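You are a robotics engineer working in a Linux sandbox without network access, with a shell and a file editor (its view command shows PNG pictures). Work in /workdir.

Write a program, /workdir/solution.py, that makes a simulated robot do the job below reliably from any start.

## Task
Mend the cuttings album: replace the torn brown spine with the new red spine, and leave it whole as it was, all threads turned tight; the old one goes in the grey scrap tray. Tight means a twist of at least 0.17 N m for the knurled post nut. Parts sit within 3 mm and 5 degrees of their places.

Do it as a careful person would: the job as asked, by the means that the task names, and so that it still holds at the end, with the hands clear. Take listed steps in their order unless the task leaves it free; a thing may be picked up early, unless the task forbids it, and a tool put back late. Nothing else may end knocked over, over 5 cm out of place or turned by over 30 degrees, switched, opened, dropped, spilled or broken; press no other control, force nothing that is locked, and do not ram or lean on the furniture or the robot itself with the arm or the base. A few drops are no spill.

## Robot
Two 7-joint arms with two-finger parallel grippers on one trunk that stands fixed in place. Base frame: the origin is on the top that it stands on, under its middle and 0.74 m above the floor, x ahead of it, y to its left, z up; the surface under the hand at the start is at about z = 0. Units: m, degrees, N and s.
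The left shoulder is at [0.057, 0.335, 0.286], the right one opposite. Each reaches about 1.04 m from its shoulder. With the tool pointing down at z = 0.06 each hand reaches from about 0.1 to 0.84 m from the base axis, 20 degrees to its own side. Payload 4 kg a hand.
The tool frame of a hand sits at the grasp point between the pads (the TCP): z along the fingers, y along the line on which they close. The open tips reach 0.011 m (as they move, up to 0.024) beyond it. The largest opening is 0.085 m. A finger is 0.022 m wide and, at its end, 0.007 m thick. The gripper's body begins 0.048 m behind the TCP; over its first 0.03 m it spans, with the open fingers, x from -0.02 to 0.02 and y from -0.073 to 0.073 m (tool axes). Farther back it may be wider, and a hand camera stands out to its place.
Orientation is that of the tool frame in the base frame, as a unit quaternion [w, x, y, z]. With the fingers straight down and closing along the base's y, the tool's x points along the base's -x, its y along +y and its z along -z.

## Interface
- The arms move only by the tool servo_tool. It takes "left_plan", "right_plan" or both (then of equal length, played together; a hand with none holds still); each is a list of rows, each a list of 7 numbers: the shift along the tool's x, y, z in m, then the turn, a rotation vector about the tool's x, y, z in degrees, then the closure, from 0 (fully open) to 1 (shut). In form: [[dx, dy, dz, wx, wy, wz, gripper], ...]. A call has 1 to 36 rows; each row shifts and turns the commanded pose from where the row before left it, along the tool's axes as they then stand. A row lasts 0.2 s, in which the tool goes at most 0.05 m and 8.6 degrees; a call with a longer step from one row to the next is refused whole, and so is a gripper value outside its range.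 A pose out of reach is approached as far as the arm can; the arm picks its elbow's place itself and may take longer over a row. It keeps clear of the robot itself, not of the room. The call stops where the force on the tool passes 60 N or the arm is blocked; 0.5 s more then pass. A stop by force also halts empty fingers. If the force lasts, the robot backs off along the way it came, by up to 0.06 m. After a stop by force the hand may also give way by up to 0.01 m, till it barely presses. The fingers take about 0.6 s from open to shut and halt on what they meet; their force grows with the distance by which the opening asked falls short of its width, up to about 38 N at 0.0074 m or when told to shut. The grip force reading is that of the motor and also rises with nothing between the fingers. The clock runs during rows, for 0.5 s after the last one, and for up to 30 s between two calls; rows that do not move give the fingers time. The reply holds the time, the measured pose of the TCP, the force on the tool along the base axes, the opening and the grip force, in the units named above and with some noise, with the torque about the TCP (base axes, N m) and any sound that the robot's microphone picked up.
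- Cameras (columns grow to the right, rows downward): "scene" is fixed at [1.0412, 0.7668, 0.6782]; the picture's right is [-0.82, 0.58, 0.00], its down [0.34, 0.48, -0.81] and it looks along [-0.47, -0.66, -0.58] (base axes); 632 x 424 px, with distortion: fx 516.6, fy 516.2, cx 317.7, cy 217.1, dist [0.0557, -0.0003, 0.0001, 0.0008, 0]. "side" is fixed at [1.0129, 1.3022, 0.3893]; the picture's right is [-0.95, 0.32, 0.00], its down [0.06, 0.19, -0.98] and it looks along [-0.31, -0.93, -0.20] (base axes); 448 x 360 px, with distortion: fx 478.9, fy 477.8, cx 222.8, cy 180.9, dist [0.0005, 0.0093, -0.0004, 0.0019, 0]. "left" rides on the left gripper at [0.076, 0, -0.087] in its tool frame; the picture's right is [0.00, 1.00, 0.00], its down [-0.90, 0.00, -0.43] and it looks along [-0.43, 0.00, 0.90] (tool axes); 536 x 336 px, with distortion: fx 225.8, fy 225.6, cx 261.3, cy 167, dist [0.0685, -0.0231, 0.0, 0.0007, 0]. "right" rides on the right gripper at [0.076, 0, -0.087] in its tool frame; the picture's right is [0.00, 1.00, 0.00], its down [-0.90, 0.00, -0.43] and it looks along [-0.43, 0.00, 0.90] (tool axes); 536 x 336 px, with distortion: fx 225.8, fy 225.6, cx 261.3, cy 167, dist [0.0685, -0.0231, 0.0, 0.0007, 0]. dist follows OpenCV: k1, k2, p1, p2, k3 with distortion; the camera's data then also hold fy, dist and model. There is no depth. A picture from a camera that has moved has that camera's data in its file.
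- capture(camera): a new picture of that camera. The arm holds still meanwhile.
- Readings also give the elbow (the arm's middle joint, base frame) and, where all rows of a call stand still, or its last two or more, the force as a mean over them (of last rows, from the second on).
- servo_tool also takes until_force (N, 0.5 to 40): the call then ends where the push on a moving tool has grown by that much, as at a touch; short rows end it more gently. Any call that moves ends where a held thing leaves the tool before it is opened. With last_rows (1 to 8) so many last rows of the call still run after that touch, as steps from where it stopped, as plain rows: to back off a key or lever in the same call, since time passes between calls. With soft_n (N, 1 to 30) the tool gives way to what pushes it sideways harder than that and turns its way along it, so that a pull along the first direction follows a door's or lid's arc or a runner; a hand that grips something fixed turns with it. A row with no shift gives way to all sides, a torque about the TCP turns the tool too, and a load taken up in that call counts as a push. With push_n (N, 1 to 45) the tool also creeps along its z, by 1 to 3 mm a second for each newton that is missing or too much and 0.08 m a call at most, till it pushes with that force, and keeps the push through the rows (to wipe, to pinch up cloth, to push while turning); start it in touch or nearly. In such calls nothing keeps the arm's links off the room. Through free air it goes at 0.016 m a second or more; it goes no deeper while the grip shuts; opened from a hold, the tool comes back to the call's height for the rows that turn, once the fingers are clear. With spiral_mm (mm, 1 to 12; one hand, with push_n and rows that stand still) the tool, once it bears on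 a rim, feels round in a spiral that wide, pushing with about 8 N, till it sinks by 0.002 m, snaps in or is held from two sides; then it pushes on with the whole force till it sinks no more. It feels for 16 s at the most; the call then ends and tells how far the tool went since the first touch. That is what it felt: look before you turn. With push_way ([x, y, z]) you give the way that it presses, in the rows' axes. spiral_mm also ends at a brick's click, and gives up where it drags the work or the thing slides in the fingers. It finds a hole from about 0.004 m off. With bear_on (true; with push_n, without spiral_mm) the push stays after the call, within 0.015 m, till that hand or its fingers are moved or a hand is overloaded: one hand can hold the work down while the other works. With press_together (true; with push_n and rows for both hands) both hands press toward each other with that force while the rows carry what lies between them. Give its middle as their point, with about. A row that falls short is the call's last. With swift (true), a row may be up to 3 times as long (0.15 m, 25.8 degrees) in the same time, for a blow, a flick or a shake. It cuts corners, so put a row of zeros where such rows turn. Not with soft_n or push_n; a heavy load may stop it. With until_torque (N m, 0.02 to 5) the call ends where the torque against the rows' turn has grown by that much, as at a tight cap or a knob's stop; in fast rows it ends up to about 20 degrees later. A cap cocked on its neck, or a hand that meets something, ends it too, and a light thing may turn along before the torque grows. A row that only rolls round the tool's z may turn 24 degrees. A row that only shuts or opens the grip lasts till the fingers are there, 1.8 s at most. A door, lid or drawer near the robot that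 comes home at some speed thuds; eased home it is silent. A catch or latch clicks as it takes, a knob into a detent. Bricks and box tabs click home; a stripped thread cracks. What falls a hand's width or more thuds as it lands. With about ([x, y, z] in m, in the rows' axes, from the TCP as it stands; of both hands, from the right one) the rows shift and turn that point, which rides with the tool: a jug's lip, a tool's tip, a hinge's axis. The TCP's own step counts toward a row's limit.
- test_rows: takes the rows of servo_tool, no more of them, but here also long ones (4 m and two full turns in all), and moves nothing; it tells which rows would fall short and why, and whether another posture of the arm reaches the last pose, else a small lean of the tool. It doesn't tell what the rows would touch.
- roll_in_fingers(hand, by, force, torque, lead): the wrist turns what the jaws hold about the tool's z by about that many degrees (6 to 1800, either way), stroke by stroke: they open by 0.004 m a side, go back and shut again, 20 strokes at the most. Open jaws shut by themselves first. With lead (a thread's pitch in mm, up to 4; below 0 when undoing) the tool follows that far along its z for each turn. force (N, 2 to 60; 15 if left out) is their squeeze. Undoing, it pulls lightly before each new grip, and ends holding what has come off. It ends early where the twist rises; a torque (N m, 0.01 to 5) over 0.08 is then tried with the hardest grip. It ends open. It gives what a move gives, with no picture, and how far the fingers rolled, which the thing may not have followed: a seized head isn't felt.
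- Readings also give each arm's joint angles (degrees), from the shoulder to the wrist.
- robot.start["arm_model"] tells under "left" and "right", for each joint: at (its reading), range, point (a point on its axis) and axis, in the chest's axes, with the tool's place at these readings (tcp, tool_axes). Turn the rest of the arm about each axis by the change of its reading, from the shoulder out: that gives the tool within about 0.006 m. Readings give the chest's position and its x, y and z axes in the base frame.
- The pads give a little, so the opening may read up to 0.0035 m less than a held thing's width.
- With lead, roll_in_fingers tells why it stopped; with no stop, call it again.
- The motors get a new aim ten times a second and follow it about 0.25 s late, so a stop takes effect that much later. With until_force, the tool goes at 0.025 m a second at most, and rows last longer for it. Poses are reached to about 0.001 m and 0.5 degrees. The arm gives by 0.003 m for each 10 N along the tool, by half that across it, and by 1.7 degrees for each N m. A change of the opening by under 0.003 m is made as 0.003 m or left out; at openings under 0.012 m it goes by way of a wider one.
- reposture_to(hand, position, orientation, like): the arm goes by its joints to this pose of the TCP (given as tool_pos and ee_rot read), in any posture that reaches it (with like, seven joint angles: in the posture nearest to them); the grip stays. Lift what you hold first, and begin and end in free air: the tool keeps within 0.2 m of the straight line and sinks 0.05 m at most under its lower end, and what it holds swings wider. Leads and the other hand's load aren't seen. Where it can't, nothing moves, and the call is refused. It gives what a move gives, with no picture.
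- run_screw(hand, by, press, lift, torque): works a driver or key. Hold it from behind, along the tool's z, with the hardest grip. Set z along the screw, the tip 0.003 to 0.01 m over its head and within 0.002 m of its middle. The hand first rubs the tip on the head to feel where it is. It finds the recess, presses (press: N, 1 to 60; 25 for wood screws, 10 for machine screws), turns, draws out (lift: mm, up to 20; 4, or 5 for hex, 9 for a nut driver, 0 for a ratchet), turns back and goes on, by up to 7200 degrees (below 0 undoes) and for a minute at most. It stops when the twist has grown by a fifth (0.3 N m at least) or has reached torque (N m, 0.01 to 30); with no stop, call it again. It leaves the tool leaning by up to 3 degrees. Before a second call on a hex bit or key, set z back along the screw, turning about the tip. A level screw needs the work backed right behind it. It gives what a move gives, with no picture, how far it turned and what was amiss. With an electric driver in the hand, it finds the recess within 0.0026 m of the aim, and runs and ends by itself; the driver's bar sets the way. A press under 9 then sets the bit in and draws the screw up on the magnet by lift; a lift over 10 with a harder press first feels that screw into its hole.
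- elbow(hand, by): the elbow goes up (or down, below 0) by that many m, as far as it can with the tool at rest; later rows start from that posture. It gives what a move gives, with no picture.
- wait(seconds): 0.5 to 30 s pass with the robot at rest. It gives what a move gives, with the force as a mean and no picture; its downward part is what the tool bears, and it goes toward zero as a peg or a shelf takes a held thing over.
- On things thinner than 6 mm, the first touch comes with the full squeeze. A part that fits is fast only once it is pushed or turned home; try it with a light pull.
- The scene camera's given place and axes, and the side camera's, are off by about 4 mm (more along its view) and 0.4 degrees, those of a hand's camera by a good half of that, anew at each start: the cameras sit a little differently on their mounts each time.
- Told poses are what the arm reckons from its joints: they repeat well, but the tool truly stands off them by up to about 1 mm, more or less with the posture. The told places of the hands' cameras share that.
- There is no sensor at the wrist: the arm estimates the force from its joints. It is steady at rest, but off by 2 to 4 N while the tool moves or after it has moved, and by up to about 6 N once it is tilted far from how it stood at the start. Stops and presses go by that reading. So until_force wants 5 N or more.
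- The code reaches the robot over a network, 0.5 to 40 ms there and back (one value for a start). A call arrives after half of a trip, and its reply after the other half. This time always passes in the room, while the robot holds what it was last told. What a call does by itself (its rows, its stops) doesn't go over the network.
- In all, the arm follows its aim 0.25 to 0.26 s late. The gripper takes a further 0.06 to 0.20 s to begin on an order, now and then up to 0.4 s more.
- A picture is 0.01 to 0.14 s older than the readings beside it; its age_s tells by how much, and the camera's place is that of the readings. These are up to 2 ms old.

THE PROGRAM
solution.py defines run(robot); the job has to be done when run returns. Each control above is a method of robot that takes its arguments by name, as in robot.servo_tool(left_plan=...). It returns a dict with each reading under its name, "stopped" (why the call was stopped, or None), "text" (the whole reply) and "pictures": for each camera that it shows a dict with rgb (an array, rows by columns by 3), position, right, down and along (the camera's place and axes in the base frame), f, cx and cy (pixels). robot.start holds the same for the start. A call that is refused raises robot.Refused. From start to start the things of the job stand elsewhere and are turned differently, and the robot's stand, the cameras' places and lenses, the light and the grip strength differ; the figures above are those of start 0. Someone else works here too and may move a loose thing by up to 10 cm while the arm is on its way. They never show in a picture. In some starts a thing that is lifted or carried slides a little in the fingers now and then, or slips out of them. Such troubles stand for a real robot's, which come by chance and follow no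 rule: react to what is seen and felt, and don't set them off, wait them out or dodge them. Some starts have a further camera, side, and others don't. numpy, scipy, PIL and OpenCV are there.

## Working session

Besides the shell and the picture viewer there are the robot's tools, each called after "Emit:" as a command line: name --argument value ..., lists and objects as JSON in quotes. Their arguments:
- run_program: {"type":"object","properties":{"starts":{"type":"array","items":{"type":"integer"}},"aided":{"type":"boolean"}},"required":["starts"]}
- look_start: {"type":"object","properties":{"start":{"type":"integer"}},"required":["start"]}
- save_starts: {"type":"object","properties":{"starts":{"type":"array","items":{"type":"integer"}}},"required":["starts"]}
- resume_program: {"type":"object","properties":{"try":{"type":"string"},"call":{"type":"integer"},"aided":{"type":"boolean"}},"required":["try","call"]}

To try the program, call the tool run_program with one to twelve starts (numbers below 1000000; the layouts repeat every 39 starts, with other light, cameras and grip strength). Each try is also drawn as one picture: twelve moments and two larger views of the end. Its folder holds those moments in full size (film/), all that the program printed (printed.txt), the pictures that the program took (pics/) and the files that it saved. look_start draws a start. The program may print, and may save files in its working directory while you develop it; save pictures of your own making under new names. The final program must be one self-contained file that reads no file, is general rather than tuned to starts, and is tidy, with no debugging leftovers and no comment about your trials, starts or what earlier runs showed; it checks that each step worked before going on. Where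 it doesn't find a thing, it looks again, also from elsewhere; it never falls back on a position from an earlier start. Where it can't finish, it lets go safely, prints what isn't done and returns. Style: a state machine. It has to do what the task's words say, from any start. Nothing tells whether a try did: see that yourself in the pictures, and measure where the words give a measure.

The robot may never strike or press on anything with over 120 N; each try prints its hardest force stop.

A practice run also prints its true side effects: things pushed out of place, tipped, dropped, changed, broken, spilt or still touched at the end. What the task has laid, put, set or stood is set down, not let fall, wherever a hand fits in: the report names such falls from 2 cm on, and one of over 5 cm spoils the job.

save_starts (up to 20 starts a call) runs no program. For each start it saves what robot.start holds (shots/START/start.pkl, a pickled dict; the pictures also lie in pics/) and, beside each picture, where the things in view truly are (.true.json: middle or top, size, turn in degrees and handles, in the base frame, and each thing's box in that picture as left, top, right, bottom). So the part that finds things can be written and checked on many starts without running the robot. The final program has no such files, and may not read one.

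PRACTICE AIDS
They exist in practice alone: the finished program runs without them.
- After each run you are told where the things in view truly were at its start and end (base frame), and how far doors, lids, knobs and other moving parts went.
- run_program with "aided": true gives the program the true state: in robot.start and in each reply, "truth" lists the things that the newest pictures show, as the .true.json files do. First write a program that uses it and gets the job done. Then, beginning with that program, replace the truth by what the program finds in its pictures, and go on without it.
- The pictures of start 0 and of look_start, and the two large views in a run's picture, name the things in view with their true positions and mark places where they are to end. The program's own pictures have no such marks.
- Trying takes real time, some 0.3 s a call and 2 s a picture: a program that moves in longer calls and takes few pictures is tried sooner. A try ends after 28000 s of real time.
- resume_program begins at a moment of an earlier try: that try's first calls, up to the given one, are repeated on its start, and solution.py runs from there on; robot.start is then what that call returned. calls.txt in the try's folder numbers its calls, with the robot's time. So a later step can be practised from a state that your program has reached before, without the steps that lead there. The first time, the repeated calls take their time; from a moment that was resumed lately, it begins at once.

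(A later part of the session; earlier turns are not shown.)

Emit:
run_program --starts '[192,195,196,199,200,201,202,203,204,205,207,208]' --aided true

```text
start 192: the program ran to its end; ended at 814 s after 413 calls; force stops 0; side effects: none; picture: runs/029_start192/film.png
truly, at the start (base frame, m): green album block middle [0.547, -0.004, 0.03], turned 82.0 degrees; new red spine middle [0.433, 0.348, 0.022], turned -99.0 degrees; packing strip middle [0.612, -0.013, 0.043], turned 82.0 degrees; brass clamp bar middle [0.612, -0.013, 0.05], turned 82.0 degrees; knurled post nut middle [0.601, -0.087, 0.059], turned 82.0 degrees; knurled post nut middle [0.623, 0.061, 0.059], turned 82.0 degrees; torn brown spine middle [0.614, -0.013, 0.023], turned 82.0 degrees; grey scrap tray top [0.501, -0.325, 0.004], turned 93.0 degrees; grey scrap tray middle [0.501, -0.325, 0.015], turned 93.0 degrees; spine rest middle [0.46, 0.347, 0.018], turned 79.0 degrees; album leaflet middle [0.182, -0.026, 0.133], turned 87.0 degrees; small yellow t-shirt middle [0.252, -0.503, 0.043], its own corners (two of the hem, then the upper outer ends) [[0.315, -0.515, 0.007], [0.236, -0.528, 0.007], [0.229, -0.435, 0.026], [0.307, -0.56, 0.006]], the middle of its top edge [0.161, -0.449, 0.006], 15% lying open; small linen hamper middle [0.255, -0.502, 0.045], turned 90.0 degrees
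truly, at the end (base frame, m): green album block middle [0.546, -0.004, 0.03], turned 82.0 degrees; new red spine middle [0.433, 0.348, 0.022], turned -99.0 degrees; packing strip middle [0.603, -0.012, 0.053], turned 82.0 degrees; brass clamp bar middle [0.482, 0.005, 0.036], turned 82.0 degrees; knurled post nut middle [0.505, -0.086, 0.037], turned 67.0 degrees; knurled post nut middle [0.528, 0.085, 0.037], turned 82.0 degrees; torn brown spine middle [0.614, -0.014, 0.023], turned 82.0 degrees; grey scrap tray top [0.501, -0.325, 0.004], turned 93.0 degrees; red patch lead middle [0.344, 0.5, 0.003]; white patch lead middle [0.344, 0.56, 0.003]; red patch plug middle [0.231, 0.517, 0.007], turned 90.0 degrees; red patch plug middle [0.231, 0.483, 0.007], turned 90.0 degrees; white patch plug middle [0.231, 0.544, 0.007], turned 90.0 degrees; white patch plug middle [0.231, 0.578, 0.007], turned 90.0 degrees; small yellow t-shirt middle [0.252, -0.503, 0.043], its own corners (two of the hem, then the upper outer ends) [[0.315, -0.515, 0.007], [0.236, -0.528, 0.007], [0.229, -0.435, 0.026], [0.307, -0.56, 0.006]], the middle of its top edge [0.161, -0.449, 0.006], 15% lying open; spine rest middle [0.46, 0.347, 0.018], turned 79.0 degrees
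truly, parts that move: blue mailer right front ear turns from 90 (shut) to 0 (open) degrees: -0 at the start, -0 to -0 on the way, -0 at the end
539 Trouble while taking the clamp bar off: the clamp bar slipped out of the fingers.
576 Trouble while taking the clamp bar off: the clamp bar slipped out of the fingers.
644 Trouble while taking the packing strip off: the packing strip slipped out of the fingers.
716 Trouble while clearing the hand after trouble: the left arm did not get through: it fell short.
720 Trouble while clearing the hand after trouble: the left arm did not get through: it fell short.
793 Trouble while clearing the hand after trouble: servo_tool was refused: row 1 steps farther than a row can; nothing moved.
795 Trouble while clearing the hand after trouble: the left arm did not get through: stopped in row 4 (left hand): the arm was blocked (hand on the other arm); the commanded pose is now the measured one.
798 Trouble while clearing the hand after trouble: the left arm did not get through: stopped in row 4 (left hand): the arm was blocked (hand on the other arm); the commanded pose is now the measured one.
800 Trouble while clearing the hand after trouble: the left arm did not get through: stopped in row 3 (left hand): the arm was blocked (hand on the other arm); the commanded pose is now the measured one.
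802 Trouble while clearing the hand after trouble: the left arm did not get through: stopped in row 3 (left hand): the arm was blocked (hand on the other arm); the commanded pose is now the measured one.
804 Trouble while clearing the hand after trouble: the left arm did not get through: it fell short.
804 Not done: taking the packing strip off; putting the brown spine in the tray; fitting the red spine; putting the packing strip back; putting the clamp bar back; turning the post nuts tight; checking the finished album.

start 195: the program ran to its end; ended at 1269 s after 586 calls; force stops 0; side effects: none; picture: runs/029_start195/film.png
truly, at the start (base frame, m): green album block middle [0.567, 0.106, 0.03], turned 105.0 degrees; new red spine middle [0.589, 0.431, 0.023], turned 108.0 degrees; packing strip middle [0.631, 0.124, 0.043], turned 105.0 degrees; brass clamp bar middle [0.631, 0.124, 0.05], turned 105.0 degrees; knurled post nut middle [0.651, 0.052, 0.059], turned 105.0 degrees; knurled post nut middle [0.611, 0.196, 0.059], turned 105.0 degrees; torn brown spine middle [0.633, 0.124, 0.023], turned 105.0 degrees; grey scrap tray top [0.546, -0.223, 0.004], turned 105.0 degrees; grey scrap tray middle [0.546, -0.223, 0.015], turned 105.0 degrees; album leaflet middle [0.21, 0.008, 0.133], turned 86.0 degrees; spine rest middle [0.527, 0.399, 0.018], turned 84.0 degrees; small yellow t-shirt middle [0.302, -0.403, 0.043], its own corners (two of the hem, then the upper outer ends) [[0.365, -0.415, 0.007], [0.286, -0.427, 0.007], [0.279, -0.335, 0.026], [0.357, -0.46, 0.006]], the middle of its top edge [0.211, -0.349, 0.006], 15% lying open; small linen hamper middle [0.305, -0.402, 0.045], turned 90.0 degrees
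truly, at the end (base frame, m): green album block middle [0.566, 0.107, 0.03], turned 105.0 degrees; new red spine middle [0.631, 0.125, 0.023], turned 105.0 degrees; packing strip middle [0.63, 0.124, 0.043], turned 105.0 degrees; brass clamp bar middle [0.629, 0.124, 0.05], turned 105.0 degrees; knurled post nut middle [0.649, 0.052, 0.059], turned -17.0 degrees; knurled post nut middle [0.61, 0.197, 0.059], turned -28.0 degrees; torn brown spine middle [0.554, -0.221, 0.008], turned 104.0 degrees; grey scrap tray top [0.546, -0.223, 0.004], turned 105.0 degrees; small yellow t-shirt middle [0.302, -0.403, 0.043], its own corners (two of the hem, then the upper outer ends) [[0.365, -0.415, 0.007], [0.286, -0.427, 0.007], [0.279, -0.335, 0.026], [0.357, -0.46, 0.006]], the middle of its top edge [0.211, -0.349, 0.006], 15% lying open; small linen hamper middle [0.305, -0.402, 0.045], turned 90.0 degrees; red patch plug middle [0.281, 0.583, 0.007], turned 90.0 degrees; red patch lead middle [0.394, 0.6, 0.003]; red patch plug middle [0.281, 0.617, 0.007], turned 90.0 degrees; white patch plug middle [0.281, 0.644, 0.007], turned 90.0 degrees; white patch lead middle [0.394, 0.66, 0.003]; spine rest middle [0.527, 0.399, 0.018], turned 84.0 degrees
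1269 The album is mended.

start 196: the program ran to its end; ended at 1300 s after 588 calls; force stops 0; side effects: none; picture: runs/029_start196/film.png
truly, at the start (base frame, m): green album block middle [0.544, 0.01, 0.03], turned 127.0 degrees; new red spine middle [0.515, 0.344, 0.026], turned 105.0 degrees; packing strip middle [0.597, 0.05, 0.043], turned 127.0 degrees; brass clamp bar middle [0.597, 0.05, 0.05], turned 127.0 degrees; knurled post nut middle [0.642, -0.01, 0.059], turned 127.0 degrees; knurled post nut middle [0.552, 0.11, 0.059], turned 127.0 degrees; torn brown spine middle [0.598, 0.051, 0.023], turned 127.0 degrees; grey scrap tray top [0.501, -0.317, 0.004], turned 81.0 degrees; album leaflet middle [0.215, 0.032, 0.133], turned 87.0 degrees; spine rest middle [0.514, 0.344, 0.018], turned 105.0 degrees; grey scrap tray middle [0.501, -0.317, 0.015], turned 81.0 degrees
truly, at the end (base frame, m): green album block middle [0.545, 0.011, 0.03], turned 128.0 degrees; new red spine middle [0.598, 0.054, 0.023], turned 128.0 degrees; packing strip middle [0.597, 0.052, 0.043], turned 128.0 degrees; brass clamp bar middle [0.597, 0.052, 0.05], turned 128.0 degrees; knurled post nut middle [0.643, -0.007, 0.059], turned 4.0 degrees; knurled post nut middle [0.551, 0.111, 0.059], turned 8.0 degrees; torn brown spine middle [0.51, -0.32, 0.008], turned 82.0 degrees; grey scrap tray top [0.501, -0.317, 0.004], turned 81.0 degrees; red patch lead middle [0.394, 0.5, 0.003]; red patch plug middle [0.281, 0.483, 0.007], turned 90.0 degrees; red patch plug middle [0.281, 0.517, 0.007], turned 90.0 degrees; white patch plug middle [0.281, 0.544, 0.007], turned 90.0 degrees; white patch lead middle [0.394, 0.56, 0.003]; white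 patch plug middle [0.281, 0.578, 0.007], turned 90.0 degrees; small yellow t-shirt middle [0.302, -0.503, 0.043], its own corners (two of the hem, then the upper outer ends) [[0.365, -0.515, 0.007], [0.286, -0.527, 0.007], [0.279, -0.435, 0.026], [0.357, -0.56, 0.006]], the middle of its top edge [0.211, -0.449, 0.006], 15% lying open; small linen hamper middle [0.305, -0.502, 0.045], turned 90.0 degrees
truly, parts that move: blue mailer right front ear turns from 90 (shut) to 0 (open) degrees: -0 at the start, -0 to -0 on the way, -0 at the end
1021 Trouble while turning the post nuts tight: the post nut slipped out of the fingers.
1300 The album is mended.

start 199: the program ran to its end; ended at 1531 s after 1044 calls; force stops 0; side effects: none; picture: runs/029_start199/film.png
truly, at the start (base frame, m): green album block middle [0.493, 0.104, 0.03], turned 75.0 degrees; new red spine middle [0.561, 0.444, 0.004], turned 99.0 degrees; packing strip middle [0.557, 0.087, 0.043], turned 75.0 degrees; brass clamp bar middle [0.557, 0.087, 0.05], turned 75.0 degrees; knurled post nut middle [0.538, 0.014, 0.059], turned 75.0 degrees; knurled post nut middle [0.576, 0.159, 0.059], turned 75.0 degrees; torn brown spine middle [0.558, 0.086, 0.023], turned 75.0 degrees; grey scrap tray top [0.488, -0.246, 0.004], turned 87.0 degrees; spine rest middle [0.469, 0.439, 0.018], turned 85.0 degrees; grey scrap tray middle [0.488, -0.246, 0.015], turned 87.0 degrees; album leaflet middle [0.236, 0.06, 0.133], turned 81.0 degrees; small yellow t-shirt middle [0.302, -0.403, 0.043], its own corners (two of the hem, then the upper outer ends) [[0.364, -0.415, 0.007], [0.285, -0.428, 0.007], [0.278, -0.335, 0.026], [0.357, -0.46, 0.006]], the middle of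 its top edge [0.211, -0.349, 0.006], 15% lying open; small linen hamper middle [0.305, -0.402, 0.045], turned 90.0 degrees
truly, at the end (base frame, m): green album block middle [0.493, 0.104, 0.03], turned 75.0 degrees; new red spine middle [0.558, 0.087, 0.023], turned 75.0 degrees; packing strip middle [0.524, 0.096, 0.035], turned 75.0 degrees; brass clamp bar middle [0.431, 0.12, 0.036], turned 76.0 degrees; knurled post nut middle [0.444, 0.027, 0.037], turned 75.0 degrees; knurled post nut middle [0.485, 0.193, 0.037], turned 60.0 degrees; torn brown spine middle [0.497, -0.246, 0.008], turned 88.0 degrees; grey scrap tray top [0.488, -0.246, 0.004], turned 87.0 degrees; small yellow t-shirt middle [0.302, -0.403, 0.043], its own corners (two of the hem, then the upper outer ends) [[0.364, -0.415, 0.007], [0.285, -0.428, 0.007], [0.278, -0.335, 0.026], [0.357, -0.46, 0.006]], the middle of its top edge [0.211, -0.349, 0.006], 15% lying open; small linen hamper middle [0.305, -0.402, 0.045], turned 90.0 degrees; spine rest middle [0.469, 0.439, 0.018], turned 85.0 degrees; red patch plug middle [0.281, 0.583, 0.007], turned 90.0 degrees; red patch lead middle [0.394, 0.599, 0.003]; red patch plug middle [0.281, 0.617, 0.007], turned 90.0 degrees; white patch plug middle [0.281, 0.644, 0.007], turned 90.0 degrees; white patch lead middle [0.394, 0.66, 0.003]
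truly, parts that move: blue mailer right front ear turns from 90 (shut) to 0 (open) degrees: -0 at the start, -0 to -0 on the way, -0 at the end
772 Trouble while putting the packing strip back: the packing strip slipped out of the fingers.
867 Trouble while putting the packing strip back: the fingers do not get down round the packing strip.
951 Trouble while putting the packing strip back: the fingers do not get down round the packing strip.
1039 Trouble while putting the packing strip back: the fingers do not get down round the packing strip.
1122 Trouble while putting the packing strip back: the fingers do not get down round the packing strip.
1228 Trouble while putting the packing strip back: the fingers do not get down round the packing strip.
1323 Trouble while putting the packing strip back: the fingers do not get down round the packing strip.
1422 Trouble while putting the packing strip back: the fingers do not get down round the packing strip.
1521 Trouble while putting the packing strip back: the fingers do not get down round the packing strip.
1521 Not done: putting the packing strip back; putting the clamp bar back; turning the post nuts tight; checking the finished album.

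start 200: the program ran to its end; ended at 1260 s after 540 calls; force stops 0; side effects: none; picture: runs/029_start200/film.png
truly, at the start (base frame, m): green album block middle [0.468, 0.178, 0.03], turned 74.0 degrees; new red spine middle [0.54, 0.517, 0.024], turned 92.0 degrees; packing strip middle [0.532, 0.159, 0.043], turned 74.0 degrees; brass clamp bar middle [0.532, 0.159, 0.05], turned 74.0 degrees; knurled post nut middle [0.511, 0.087, 0.059], turned 74.0 degrees; knurled post nut middle [0.553, 0.231, 0.059], turned 74.0 degrees; torn brown spine middle [0.533, 0.159, 0.023], turned 74.0 degrees; grey scrap tray top [0.535, -0.128, 0.004], turned 97.0 degrees; grey scrap tray middle [0.535, -0.128, 0.015], turned 97.0 degrees; spine rest middle [0.505, 0.5, 0.018], turned 76.0 degrees; album leaflet middle [0.218, 0.045, 0.133], turned 90.0 degrees; small yellow t-shirt middle [0.302, -0.353, 0.043], its own corners (two of the hem, then the upper outer ends) [[0.364, -0.365, 0.007], [0.285, -0.378, 0.007], [0.278, -0.285, 0.026], [0.357, -0.41, 0.006]], the middle of its top edge [0.211, -0.299, 0.006], 15% lying open; small linen hamper middle [0.305, -0.352, 0.045], turned 90.0 degrees
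truly, at the end (base frame, m): green album block middle [0.468, 0.178, 0.03], turned 74.0 degrees; new red spine middle [0.533, 0.159, 0.023], turned 74.0 degrees; packing strip middle [0.531, 0.16, 0.043], turned 74.0 degrees; brass clamp bar middle [0.531, 0.16, 0.05], turned 74.0 degrees; knurled post nut middle [0.51, 0.088, 0.059], turned -47.0 degrees; knurled post nut middle [0.552, 0.232, 0.059], turned -61.0 degrees; torn brown spine middle [0.544, -0.129, 0.008], turned 97.0 degrees; grey scrap tray top [0.535, -0.128, 0.004], turned 97.0 degrees; small yellow t-shirt middle [0.302, -0.353, 0.043], its own corners (two of the hem, then the upper outer ends) [[0.364, -0.365, 0.007], [0.285, -0.378, 0.007], [0.278, -0.285, 0.026], [0.357, -0.41, 0.006]], the middle of its top edge [0.211, -0.299, 0.006], 15% lying open; small linen hamper middle [0.305, -0.352, 0.045], turned 90.0 degrees; spine rest middle [0.505, 0.5, 0.018], turned 76.0 degrees; red patch plug middle [0.281, 0.633, 0.007], turned 90.0 degrees; red patch lead middle [0.394, 0.649, 0.003]; red patch plug middle [0.281, 0.667, 0.007], turned 90.0 degrees; white patch plug middle [0.281, 0.694, 0.007], turned 90.0 degrees; white patch lead middle [0.394, 0.71, 0.003]
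truly, parts that move: blue mailer right front ear turns from 90 (shut) to 0 (open) degrees: -0 at the start, -0 to -0 on the way, -0 at the end; blue mailer front wall turns from 90 (shut) to 0 (open) degrees: 0 at the start, 0 to 0 on the way, 0 at the end; blue mailer left front ear turns from 90 (shut) to 0 (open) degrees: -0 at the start, -0 to -0 on the way, -0 at the end
1002 Trouble while turning the post nuts tight: the post nut slipped out of the fingers.
1260 The album is mended.

start 201: the program ran to its end; ended at 1519 s after 857 calls; force stops 0; side effects: none; picture: runs/029_start201/film.png
truly, at the start (base frame, m): green album block middle [0.429, 0.124, 0.03], turned 91.0 degrees; new red spine middle [0.519, 0.417, 0.026], turned 91.0 degrees; packing strip middle [0.495, 0.125, 0.043], turned 91.0 degrees; brass clamp bar middle [0.495, 0.125, 0.05], turned 91.0 degrees; knurled post nut middle [0.496, 0.05, 0.059], turned 91.0 degrees; knurled post nut middle [0.494, 0.2, 0.059], turned 91.0 degrees; torn brown spine middle [0.497, 0.125, 0.023], turned 91.0 degrees; grey scrap tray top [0.538, -0.222, 0.004], turned 99.0 degrees; grey scrap tray middle [0.538, -0.222, 0.015], turned 99.0 degrees; album leaflet middle [0.197, 0.027, 0.133], turned 98.0 degrees; small yellow t-shirt middle [0.302, -0.403, 0.043], its own corners (two of the hem, then the upper outer ends) [[0.365, -0.415, 0.007], [0.286, -0.427, 0.007], [0.279, -0.335, 0.026], [0.357, -0.46, 0.006]], the middle of its top edge [0.211, -0.349, 0.006], 15% lying open; small linen hamper middle [0.305, -0.402, 0.045], turned 90.0 degrees; spine rest middle [0.517, 0.417, 0.018], turned 91.0 degrees
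truly, at the end (base frame, m): green album block middle [0.414, 0.126, 0.03], turned 88.0 degrees; new red spine middle [0.481, 0.124, 0.023], turned 88.0 degrees; packing strip middle [0.479, 0.125, 0.043], turned 88.0 degrees; brass clamp bar middle [0.479, 0.125, 0.05], turned 88.0 degrees; knurled post nut middle [0.477, 0.049, 0.059], turned -29.0 degrees; knurled post nut middle [0.482, 0.199, 0.059], turned -28.0 degrees; torn brown spine middle [0.545, -0.224, 0.008], turned 98.0 degrees; grey scrap tray top [0.538, -0.222, 0.004], turned 99.0 degrees; small yellow t-shirt middle [0.302, -0.403, 0.043], its own corners (two of the hem, then the upper outer ends) [[0.365, -0.415, 0.007], [0.286, -0.427, 0.007], [0.279, -0.335, 0.026], [0.357, -0.46, 0.006]], the middle of its top edge [0.211, -0.349, 0.006], 15% lying open; small linen hamper middle [0.305, -0.402, 0.045], turned 90.0 degrees; red patch plug middle [0.281, 0.583, 0.007], turned 90.0 degrees; red patch lead middle [0.394, 0.6, 0.003]; red patch plug middle [0.281, 0.617, 0.007], turned 90.0 degrees; white patch plug middle [0.281, 0.644, 0.007], turned 90.0 degrees; spine rest middle [0.516, 0.417, 0.018], turned 91.0 degrees; white patch lead middle [0.394, 0.66, 0.003]
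916 Trouble while turning the post nuts tight: the post nut does not go over the posts.
1248 Trouble while turning the post nuts tight: the post nut slipped out of the fingers.
1519 The album is mended.

start 202: the program ran to its end; ended at 1346 s after 667 calls; force stops 0; side effects: none; picture: runs/029_start202/film.png
truly, at the start (base frame, m): green album block middle [0.47, 0.052, 0.03], turned 93.0 degrees; new red spine middle [0.565, 0.337, 0.022], turned 75.0 degrees; packing strip middle [0.536, 0.056, 0.043], turned 93.0 degrees; brass clamp bar middle [0.536, 0.056, 0.05], turned 93.0 degrees; knurled post nut middle [0.54, -0.019, 0.059], turned 93.0 degrees; knurled post nut middle [0.531, 0.131, 0.059], turned 93.0 degrees; torn brown spine middle [0.537, 0.056, 0.023], turned 93.0 degrees; grey scrap tray top [0.538, -0.282, 0.004], turned 107.0 degrees; grey scrap tray middle [0.538, -0.282, 0.015], turned 107.0 degrees; spine rest middle [0.504, 0.307, 0.018], turned 100.0 degrees; album leaflet middle [0.186, 0.013, 0.133], turned 91.0 degrees; small yellow t-shirt middle [0.302, -0.503, 0.043], its own corners (two of the hem, then the upper outer ends) [[0.365, -0.515, 0.007], [0.286, -0.527, 0.007], [0.279, -0.435, 0.026], [0.357, -0.56, 0.006]], the middle of its top edge [0.211, -0.449, 0.006], 15% lying open; small linen hamper middle [0.305, -0.502, 0.045], turned 90.0 degrees
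truly, at the end (base frame, m): green album block middle [0.468, 0.052, 0.03], turned 94.0 degrees; new red spine middle [0.536, 0.056, 0.023], turned 94.0 degrees; packing strip middle [0.534, 0.056, 0.043], turned 94.0 degrees; brass clamp bar middle [0.534, 0.056, 0.05], turned 94.0 degrees; knurled post nut middle [0.539, -0.018, 0.059], turned -28.0 degrees; knurled post nut middle [0.528, 0.131, 0.059], turned -51.0 degrees; torn brown spine middle [0.545, -0.283, 0.008], turned 107.0 degrees; grey scrap tray top [0.538, -0.282, 0.004], turned 107.0 degrees; red patch lead middle [0.394, 0.5, 0.003]; red patch plug middle [0.281, 0.483, 0.007], turned 90.0 degrees; red patch plug middle [0.281, 0.517, 0.007], turned 90.0 degrees; white patch plug middle [0.281, 0.544, 0.007], turned 90.0 degrees; white patch lead middle [0.394, 0.56, 0.003]; white patch plug middle [0.281, 0.578, 0.007], turned 90.0 degrees; small yellow t-shirt middle [0.302, -0.503, 0.043], its own corners (two of the hem, then the upper outer ends) [[0.365, -0.515, 0.007], [0.286, -0.527, 0.007], [0.279, -0.435, 0.026], [0.357, -0.56, 0.006]], the middle of its top edge [0.211, -0.449, 0.006], 15% lying open; small linen hamper middle [0.305, -0.502, 0.045], turned 90.0 degrees
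890 Trouble while turning the post nuts tight: the post nut does not go over the posts.
1346 The album is mended.

start 203: the program ran to its end; ended at 1317 s after 601 calls; force stops 0; side effects: none; picture: runs/029_start203/film.png
truly, at the start (base frame, m): green album block middle [0.567, 0.008, 0.03], turned 86.0 degrees; new red spine middle [0.516, 0.309, 0.026], turned 93.0 degrees; packing strip middle [0.633, 0.004, 0.043], turned 86.0 degrees; brass clamp bar middle [0.633, 0.004, 0.05], turned 86.0 degrees; knurled post nut middle [0.628, -0.071, 0.059], turned 86.0 degrees; knurled post nut middle [0.639, 0.078, 0.059], turned 86.0 degrees; torn brown spine middle [0.635, 0.003, 0.023], turned 86.0 degrees; grey scrap tray top [0.55, -0.291, 0.004], turned 74.0 degrees; album leaflet middle [0.204, 0.055, 0.133], turned 97.0 degrees; spine rest middle [0.515, 0.309, 0.018], turned 93.0 degrees; grey scrap tray middle [0.55, -0.291, 0.015], turned 74.0 degrees; small yellow t-shirt middle [0.302, -0.503, 0.043], its own corners (two of the hem, then the upper outer ends) [[0.364, -0.515, 0.007], [0.285, -0.528, 0.007], [0.278, -0.435, 0.026], [0.357, -0.56, 0.006]], the middle of its top edge [0.211, -0.449, 0.006], 15% lying open; small linen hamper middle [0.305, -0.502, 0.045], turned 90.0 degrees
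truly, at the end (base frame, m): green album block middle [0.565, 0.008, 0.03], turned 86.0 degrees; new red spine middle [0.633, 0.003, 0.023], turned 86.0 degrees; packing strip middle [0.631, 0.003, 0.043], turned 86.0 degrees; brass clamp bar middle [0.631, 0.003, 0.05], turned 86.0 degrees; knurled post nut middle [0.626, -0.072, 0.059], turned 110.0 degrees; knurled post nut middle [0.637, 0.078, 0.059], turned -31.0 degrees; torn brown spine middle [0.558, -0.294, 0.008], turned 74.0 degrees; grey scrap tray top [0.55, -0.291, 0.004], turned 74.0 degrees; red patch lead middle [0.394, 0.499, 0.003]; red patch plug middle [0.281, 0.483, 0.007], turned 90.0 degrees; red patch plug middle [0.281, 0.517, 0.007], turned 90.0 degrees; white patch plug middle [0.281, 0.544, 0.007], turned 90.0 degrees; white patch lead middle [0.394, 0.56, 0.003]; white patch plug middle [0.281, 0.578, 0.007], turned 90.0 degrees; small yellow t-shirt middle [0.302, -0.503, 0.043], its own corners (two of the hem, then the upper outer ends) [[0.364, -0.515, 0.007], [0.285, -0.528, 0.007], [0.278, -0.435, 0.026], [0.357, -0.56, 0.006]], the middle of its top edge [0.211, -0.449, 0.006], 15% lying open; small linen hamper middle [0.305, -0.502, 0.045], turned 90.0 degrees
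truly, parts that move: blue mailer right front ear turns from 90 (shut) to 0 (open) degrees: -0 at the start, -0 to -0 on the way, -0 at the end
726 Trouble while putting the packing strip back: the packing strip slipped out of the fingers.
1317 The album is mended.

start 204: the program ran to its end; ended at 1441 s after 715 calls; force stops 0; side effects: none; picture: runs/029_start204/film.png
truly, at the start (base frame, m): green album block middle [0.496, 0.115, 0.03], turned 55.0 degrees; new red spine middle [0.571, 0.484, 0.004], turned -60.0 degrees; packing strip middle [0.55, 0.077, 0.043], turned 55.0 degrees; brass clamp bar middle [0.55, 0.077, 0.05], turned 55.0 degrees; knurled post nut middle [0.507, 0.015, 0.059], turned 55.0 degrees; knurled post nut middle [0.593, 0.138, 0.059], turned 55.0 degrees; torn brown spine middle [0.552, 0.076, 0.023], turned 55.0 degrees; grey scrap tray top [0.508, -0.233, 0.004], turned 91.0 degrees; grey scrap tray middle [0.508, -0.233, 0.015], turned 91.0 degrees; album leaflet middle [0.198, -0.006, 0.133], turned 97.0 degrees; small yellow t-shirt middle [0.302, -0.403, 0.043], its own corners (two of the hem, then the upper outer ends) [[0.364, -0.415, 0.007], [0.285, -0.428, 0.007], [0.278, -0.335, 0.026], [0.357, -0.46, 0.006]], the middle of its top edge [0.211, -0.349, 0.006], 15% lying open; small linen hamper middle [0.305, -0.402, 0.045], turned 90.0 degrees; spine rest middle [0.525, 0.397, 0.018], turned 120.0 degrees
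truly, at the end (base frame, m): green album block middle [0.496, 0.112, 0.03], turned 54.0 degrees; new red spine middle [0.551, 0.072, 0.023], turned 54.0 degrees; packing strip middle [0.549, 0.073, 0.043], turned 54.0 degrees; brass clamp bar middle [0.549, 0.073, 0.05], turned 54.0 degrees; knurled post nut middle [0.505, 0.012, 0.059], turned -82.0 degrees; knurled post nut middle [0.593, 0.134, 0.059], turned -64.0 degrees; torn brown spine middle [0.52, -0.237, 0.008], turned 92.0 degrees; grey scrap tray top [0.508, -0.233, 0.004], turned 91.0 degrees; small yellow t-shirt middle [0.302, -0.403, 0.043], its own corners (two of the hem, then the upper outer ends) [[0.364, -0.415, 0.007], [0.285, -0.428, 0.007], [0.278, -0.335, 0.026], [0.357, -0.46, 0.006]], the middle of its top edge [0.211, -0.349, 0.006], 15% lying open; small linen hamper middle [0.305, -0.402, 0.045], turned 90.0 degrees; red patch plug middle [0.281, 0.583, 0.007], turned 90.0 degrees; red patch lead middle [0.394, 0.599, 0.003]; red patch plug middle [0.281, 0.617, 0.007], turned 90.0 degrees; white patch plug middle [0.281, 0.644, 0.007], turned 90.0 degrees; white patch lead middle [0.394, 0.66, 0.003]; spine rest middle [0.525, 0.397, 0.018], turned 120.0 degrees
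783 Trouble while putting the packing strip back: the packing strip slipped out of the fingers.
822 Trouble while putting the packing strip back: the packing strip slipped out of the fingers.
863 Trouble while putting the packing strip back: the packing strip slipped out of the fingers.
897 Trouble while putting the packing strip back: the packing strip slipped out of the fingers.
1441 The album is mended.

start 205: the program ran to its end; ended at 1333 s after 648 calls; force stops 0; side effects: none; picture: runs/029_start205/film.png
truly, at the start (base frame, m): green album block middle [0.472, 0.13, 0.03], turned 77.0 degrees; new red spine middle [0.518, 0.448, 0.024], turned 99.0 degrees; packing strip middle [0.536, 0.115, 0.043], turned 77.0 degrees; brass clamp bar middle [0.536, 0.115, 0.05], turned 77.0 degrees; knurled post nut middle [0.52, 0.042, 0.059], turned 77.0 degrees; knurled post nut middle [0.553, 0.188, 0.059], turned 77.0 degrees; torn brown spine middle [0.538, 0.114, 0.023], turned 77.0 degrees; grey scrap tray top [0.524, -0.188, 0.004], turned 80.0 degrees; spine rest middle [0.49, 0.432, 0.018], turned 89.0 degrees; grey scrap tray middle [0.524, -0.188, 0.015], turned 80.0 degrees; album leaflet middle [0.223, 0.027, 0.133], turned 88.0 degrees; small yellow t-shirt middle [0.302, -0.403, 0.043], its own corners (two of the hem, then the upper outer ends) [[0.364, -0.415, 0.007], [0.285, -0.428, 0.007], [0.278, -0.335, 0.026], [0.357, -0.46, 0.006]], the middle of its top edge [0.211, -0.349, 0.006], 15% lying open; small linen hamper middle [0.305, -0.402, 0.045], turned 90.0 degrees; red patch lead middle [0.394, 0.599, 0.003]
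truly, at the end (base frame, m): green album block middle [0.463, 0.132, 0.03], turned 73.0 degrees; new red spine middle [0.527, 0.113, 0.023], turned 73.0 degrees; packing strip middle [0.526, 0.113, 0.043], turned 73.0 degrees; brass clamp bar middle [0.526, 0.113, 0.05], turned 73.0 degrees; knurled post nut middle [0.504, 0.041, 0.059], turned -57.0 degrees; knurled post nut middle [0.548, 0.184, 0.059], turned -78.0 degrees; torn brown spine middle [0.532, -0.19, 0.008], turned 81.0 degrees; grey scrap tray top [0.524, -0.188, 0.004], turned 80.0 degrees; small yellow t-shirt middle [0.302, -0.403, 0.043], its own corners (two of the hem, then the upper outer ends) [[0.364, -0.415, 0.007], [0.285, -0.428, 0.007], [0.278, -0.335, 0.026], [0.357, -0.46, 0.006]], the middle of its top edge [0.211, -0.349, 0.006], 15% lying open; small linen hamper middle [0.305, -0.402, 0.045], turned 90.0 degrees; red patch plug middle [0.281, 0.583, 0.007], turned 90.0 degrees; red patch lead middle [0.394, 0.599, 0.003]; spine rest middle [0.49, 0.432, 0.018], turned 89.0 degrees; red patch plug middle [0.281, 0.617, 0.007], turned 90.0 degrees; white patch plug middle [0.281, 0.644, 0.007], turned 90.0 degrees; white patch lead middle [0.394, 0.66, 0.003]
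1079 Trouble while turning the post nuts tight: the post nut cannot be lined up with the album.
1333 The album is mended.

start 207: the program ran to its end; ended at 1241 s after 535 calls; force stops 0; side effects: none; picture: runs/029_start207/film.png
truly, at the start (base frame, m): green album block middle [0.561, 0.122, 0.03], turned 64.0 degrees; new red spine middle [0.481, 0.432, 0.026], turned 106.0 degrees; packing strip middle [0.62, 0.093, 0.043], turned 64.0 degrees; brass clamp bar middle [0.62, 0.093, 0.05], turned 64.0 degrees; knurled post nut middle [0.587, 0.025, 0.059], turned 64.0 degrees; knurled post nut middle [0.653, 0.16, 0.059], turned 64.0 degrees; torn brown spine middle [0.622, 0.092, 0.023], turned 64.0 degrees; grey scrap tray top [0.526, -0.209, 0.004], turned 86.0 degrees; spine rest middle [0.479, 0.431, 0.018], turned 106.0 degrees; album leaflet middle [0.249, 0.089, 0.133], turned 81.0 degrees; grey scrap tray middle [0.526, -0.209, 0.015], turned 86.0 degrees; small yellow t-shirt middle [0.302, -0.403, 0.043], its own corners (two of the hem, then the upper outer ends) [[0.364, -0.415, 0.007], [0.285, -0.428, 0.007], [0.278, -0.335, 0.026], [0.357, -0.46, 0.006]], the middle of its top edge [0.211, -0.349, 0.006], 15% lying open; small linen hamper middle [0.305, -0.402, 0.045], turned 90.0 degrees; red patch lead middle [0.394, 0.599, 0.003]
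truly, at the end (base frame, m): green album block middle [0.562, 0.123, 0.03], turned 64.0 degrees; new red spine middle [0.623, 0.094, 0.023], turned 64.0 degrees; packing strip middle [0.622, 0.095, 0.043], turned 64.0 degrees; brass clamp bar middle [0.622, 0.095, 0.05], turned 64.0 degrees; knurled post nut middle [0.589, 0.027, 0.059], turned -72.0 degrees; knurled post nut middle [0.654, 0.162, 0.059], turned -54.0 degrees; torn brown spine middle [0.537, -0.214, 0.008], turned 86.0 degrees; grey scrap tray top [0.526, -0.209, 0.004], turned 86.0 degrees; small yellow t-shirt middle [0.302, -0.403, 0.043], its own corners (two of the hem, then the upper outer ends) [[0.364, -0.415, 0.007], [0.285, -0.428, 0.007], [0.278, -0.335, 0.026], [0.357, -0.46, 0.006]], the middle of its top edge [0.211, -0.349, 0.006], 15% lying open; small linen hamper middle [0.305, -0.402, 0.045], turned 90.0 degrees; red patch plug middle [0.281, 0.583, 0.007], turned 90.0 degrees; red patch lead middle [0.394, 0.599, 0.003]; spine rest middle [0.479, 0.431, 0.018], turned 106.0 degrees; red patch plug middle [0.281, 0.617, 0.007], turned 90.0 degrees; white patch plug middle [0.281, 0.644, 0.007], turned 90.0 degrees; white patch lead middle [0.394, 0.66, 0.003]
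1241 The album is mended.

start 208: the program ran to its end; ended at 1573 s after 770 calls; force stops 0; side effects: none; picture: runs/029_start208/film.png
truly, at the start (base frame, m): green album block middle [0.587, 0.021, 0.03], turned 126.0 degrees; new red spine middle [0.506, 0.388, 0.025], turned -156.0 degrees; packing strip middle [0.641, 0.059, 0.043], turned 126.0 degrees; brass clamp bar middle [0.641, 0.059, 0.05], turned 126.0 degrees; knurled post nut middle [0.684, -0.002, 0.059], turned 126.0 degrees; knurled post nut middle [0.597, 0.12, 0.059], turned 126.0 degrees; torn brown spine middle [0.642, 0.06, 0.023], turned 126.0 degrees; grey scrap tray top [0.535, -0.291, 0.004], turned 94.0 degrees; grey scrap tray middle [0.535, -0.291, 0.015], turned 94.0 degrees; spine rest middle [0.517, 0.31, 0.018], turned 84.0 degrees; small yellow t-shirt middle [0.302, -0.503, 0.043], its own corners (two of the hem, then the upper outer ends) [[0.365, -0.515, 0.007], [0.286, -0.527, 0.007], [0.279, -0.435, 0.026], [0.357, -0.56, 0.006]], the middle of its top edge [0.211, -0.449, 0.006], 15% lying open; small linen hamper middle [0.305, -0.502, 0.045], turned 90.0 degrees; red patch lead middle [0.394, 0.5, 0.003]; red patch plug middle [0.281, 0.483, 0.007], turned 90.0 degrees; white patch lead middle [0.394, 0.56, 0.003]; red patch plug middle [0.281, 0.517, 0.007], turned 90.0 degrees
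truly, at the end (base frame, m): green album block middle [0.586, 0.019, 0.03], turned 127.0 degrees; new red spine middle [0.641, 0.06, 0.023], turned 127.0 degrees; packing strip middle [0.639, 0.059, 0.043], turned 127.0 degrees; brass clamp bar middle [0.64, 0.058, 0.05], turned 126.0 degrees; knurled post nut middle [0.684, -0.002, 0.059], turned -50.0 degrees; knurled post nut middle [0.594, 0.119, 0.059], turned -59.0 degrees; torn brown spine middle [0.545, -0.29, 0.008], turned 94.0 degrees; grey scrap tray top [0.535, -0.291, 0.004], turned 94.0 degrees; red patch lead middle [0.394, 0.5, 0.003]; red patch plug middle [0.281, 0.517, 0.007], turned 90.0 degrees; red patch plug middle [0.281, 0.483, 0.007], turned 90.0 degrees; white patch plug middle [0.281, 0.544, 0.007], turned 90.0 degrees; white patch lead middle [0.394, 0.56, 0.003]; white patch plug middle [0.281, 0.578, 0.007], turned 90.0 degrees; small yellow t-shirt middle [0.302, -0.503, 0.043], its own corners (two of the hem, then the upper outer ends) [[0.365, -0.515, 0.007], [0.286, -0.527, 0.007], [0.279, -0.435, 0.026], [0.357, -0.56, 0.006]], the middle of its top edge [0.211, -0.449, 0.006], 15% lying open; album leaflet middle [0.216, -0.013, 0.133], turned 74.0 degrees
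564 Trouble while taking the packing strip off: the packing strip slipped out of the fingers.
717 Trouble while fitting the red spine: the red spine slipped out of the fingers.
1053 Trouble while turning the post nuts tight: the post nut slipped out of the fingers.
1573 The album is mended.
```

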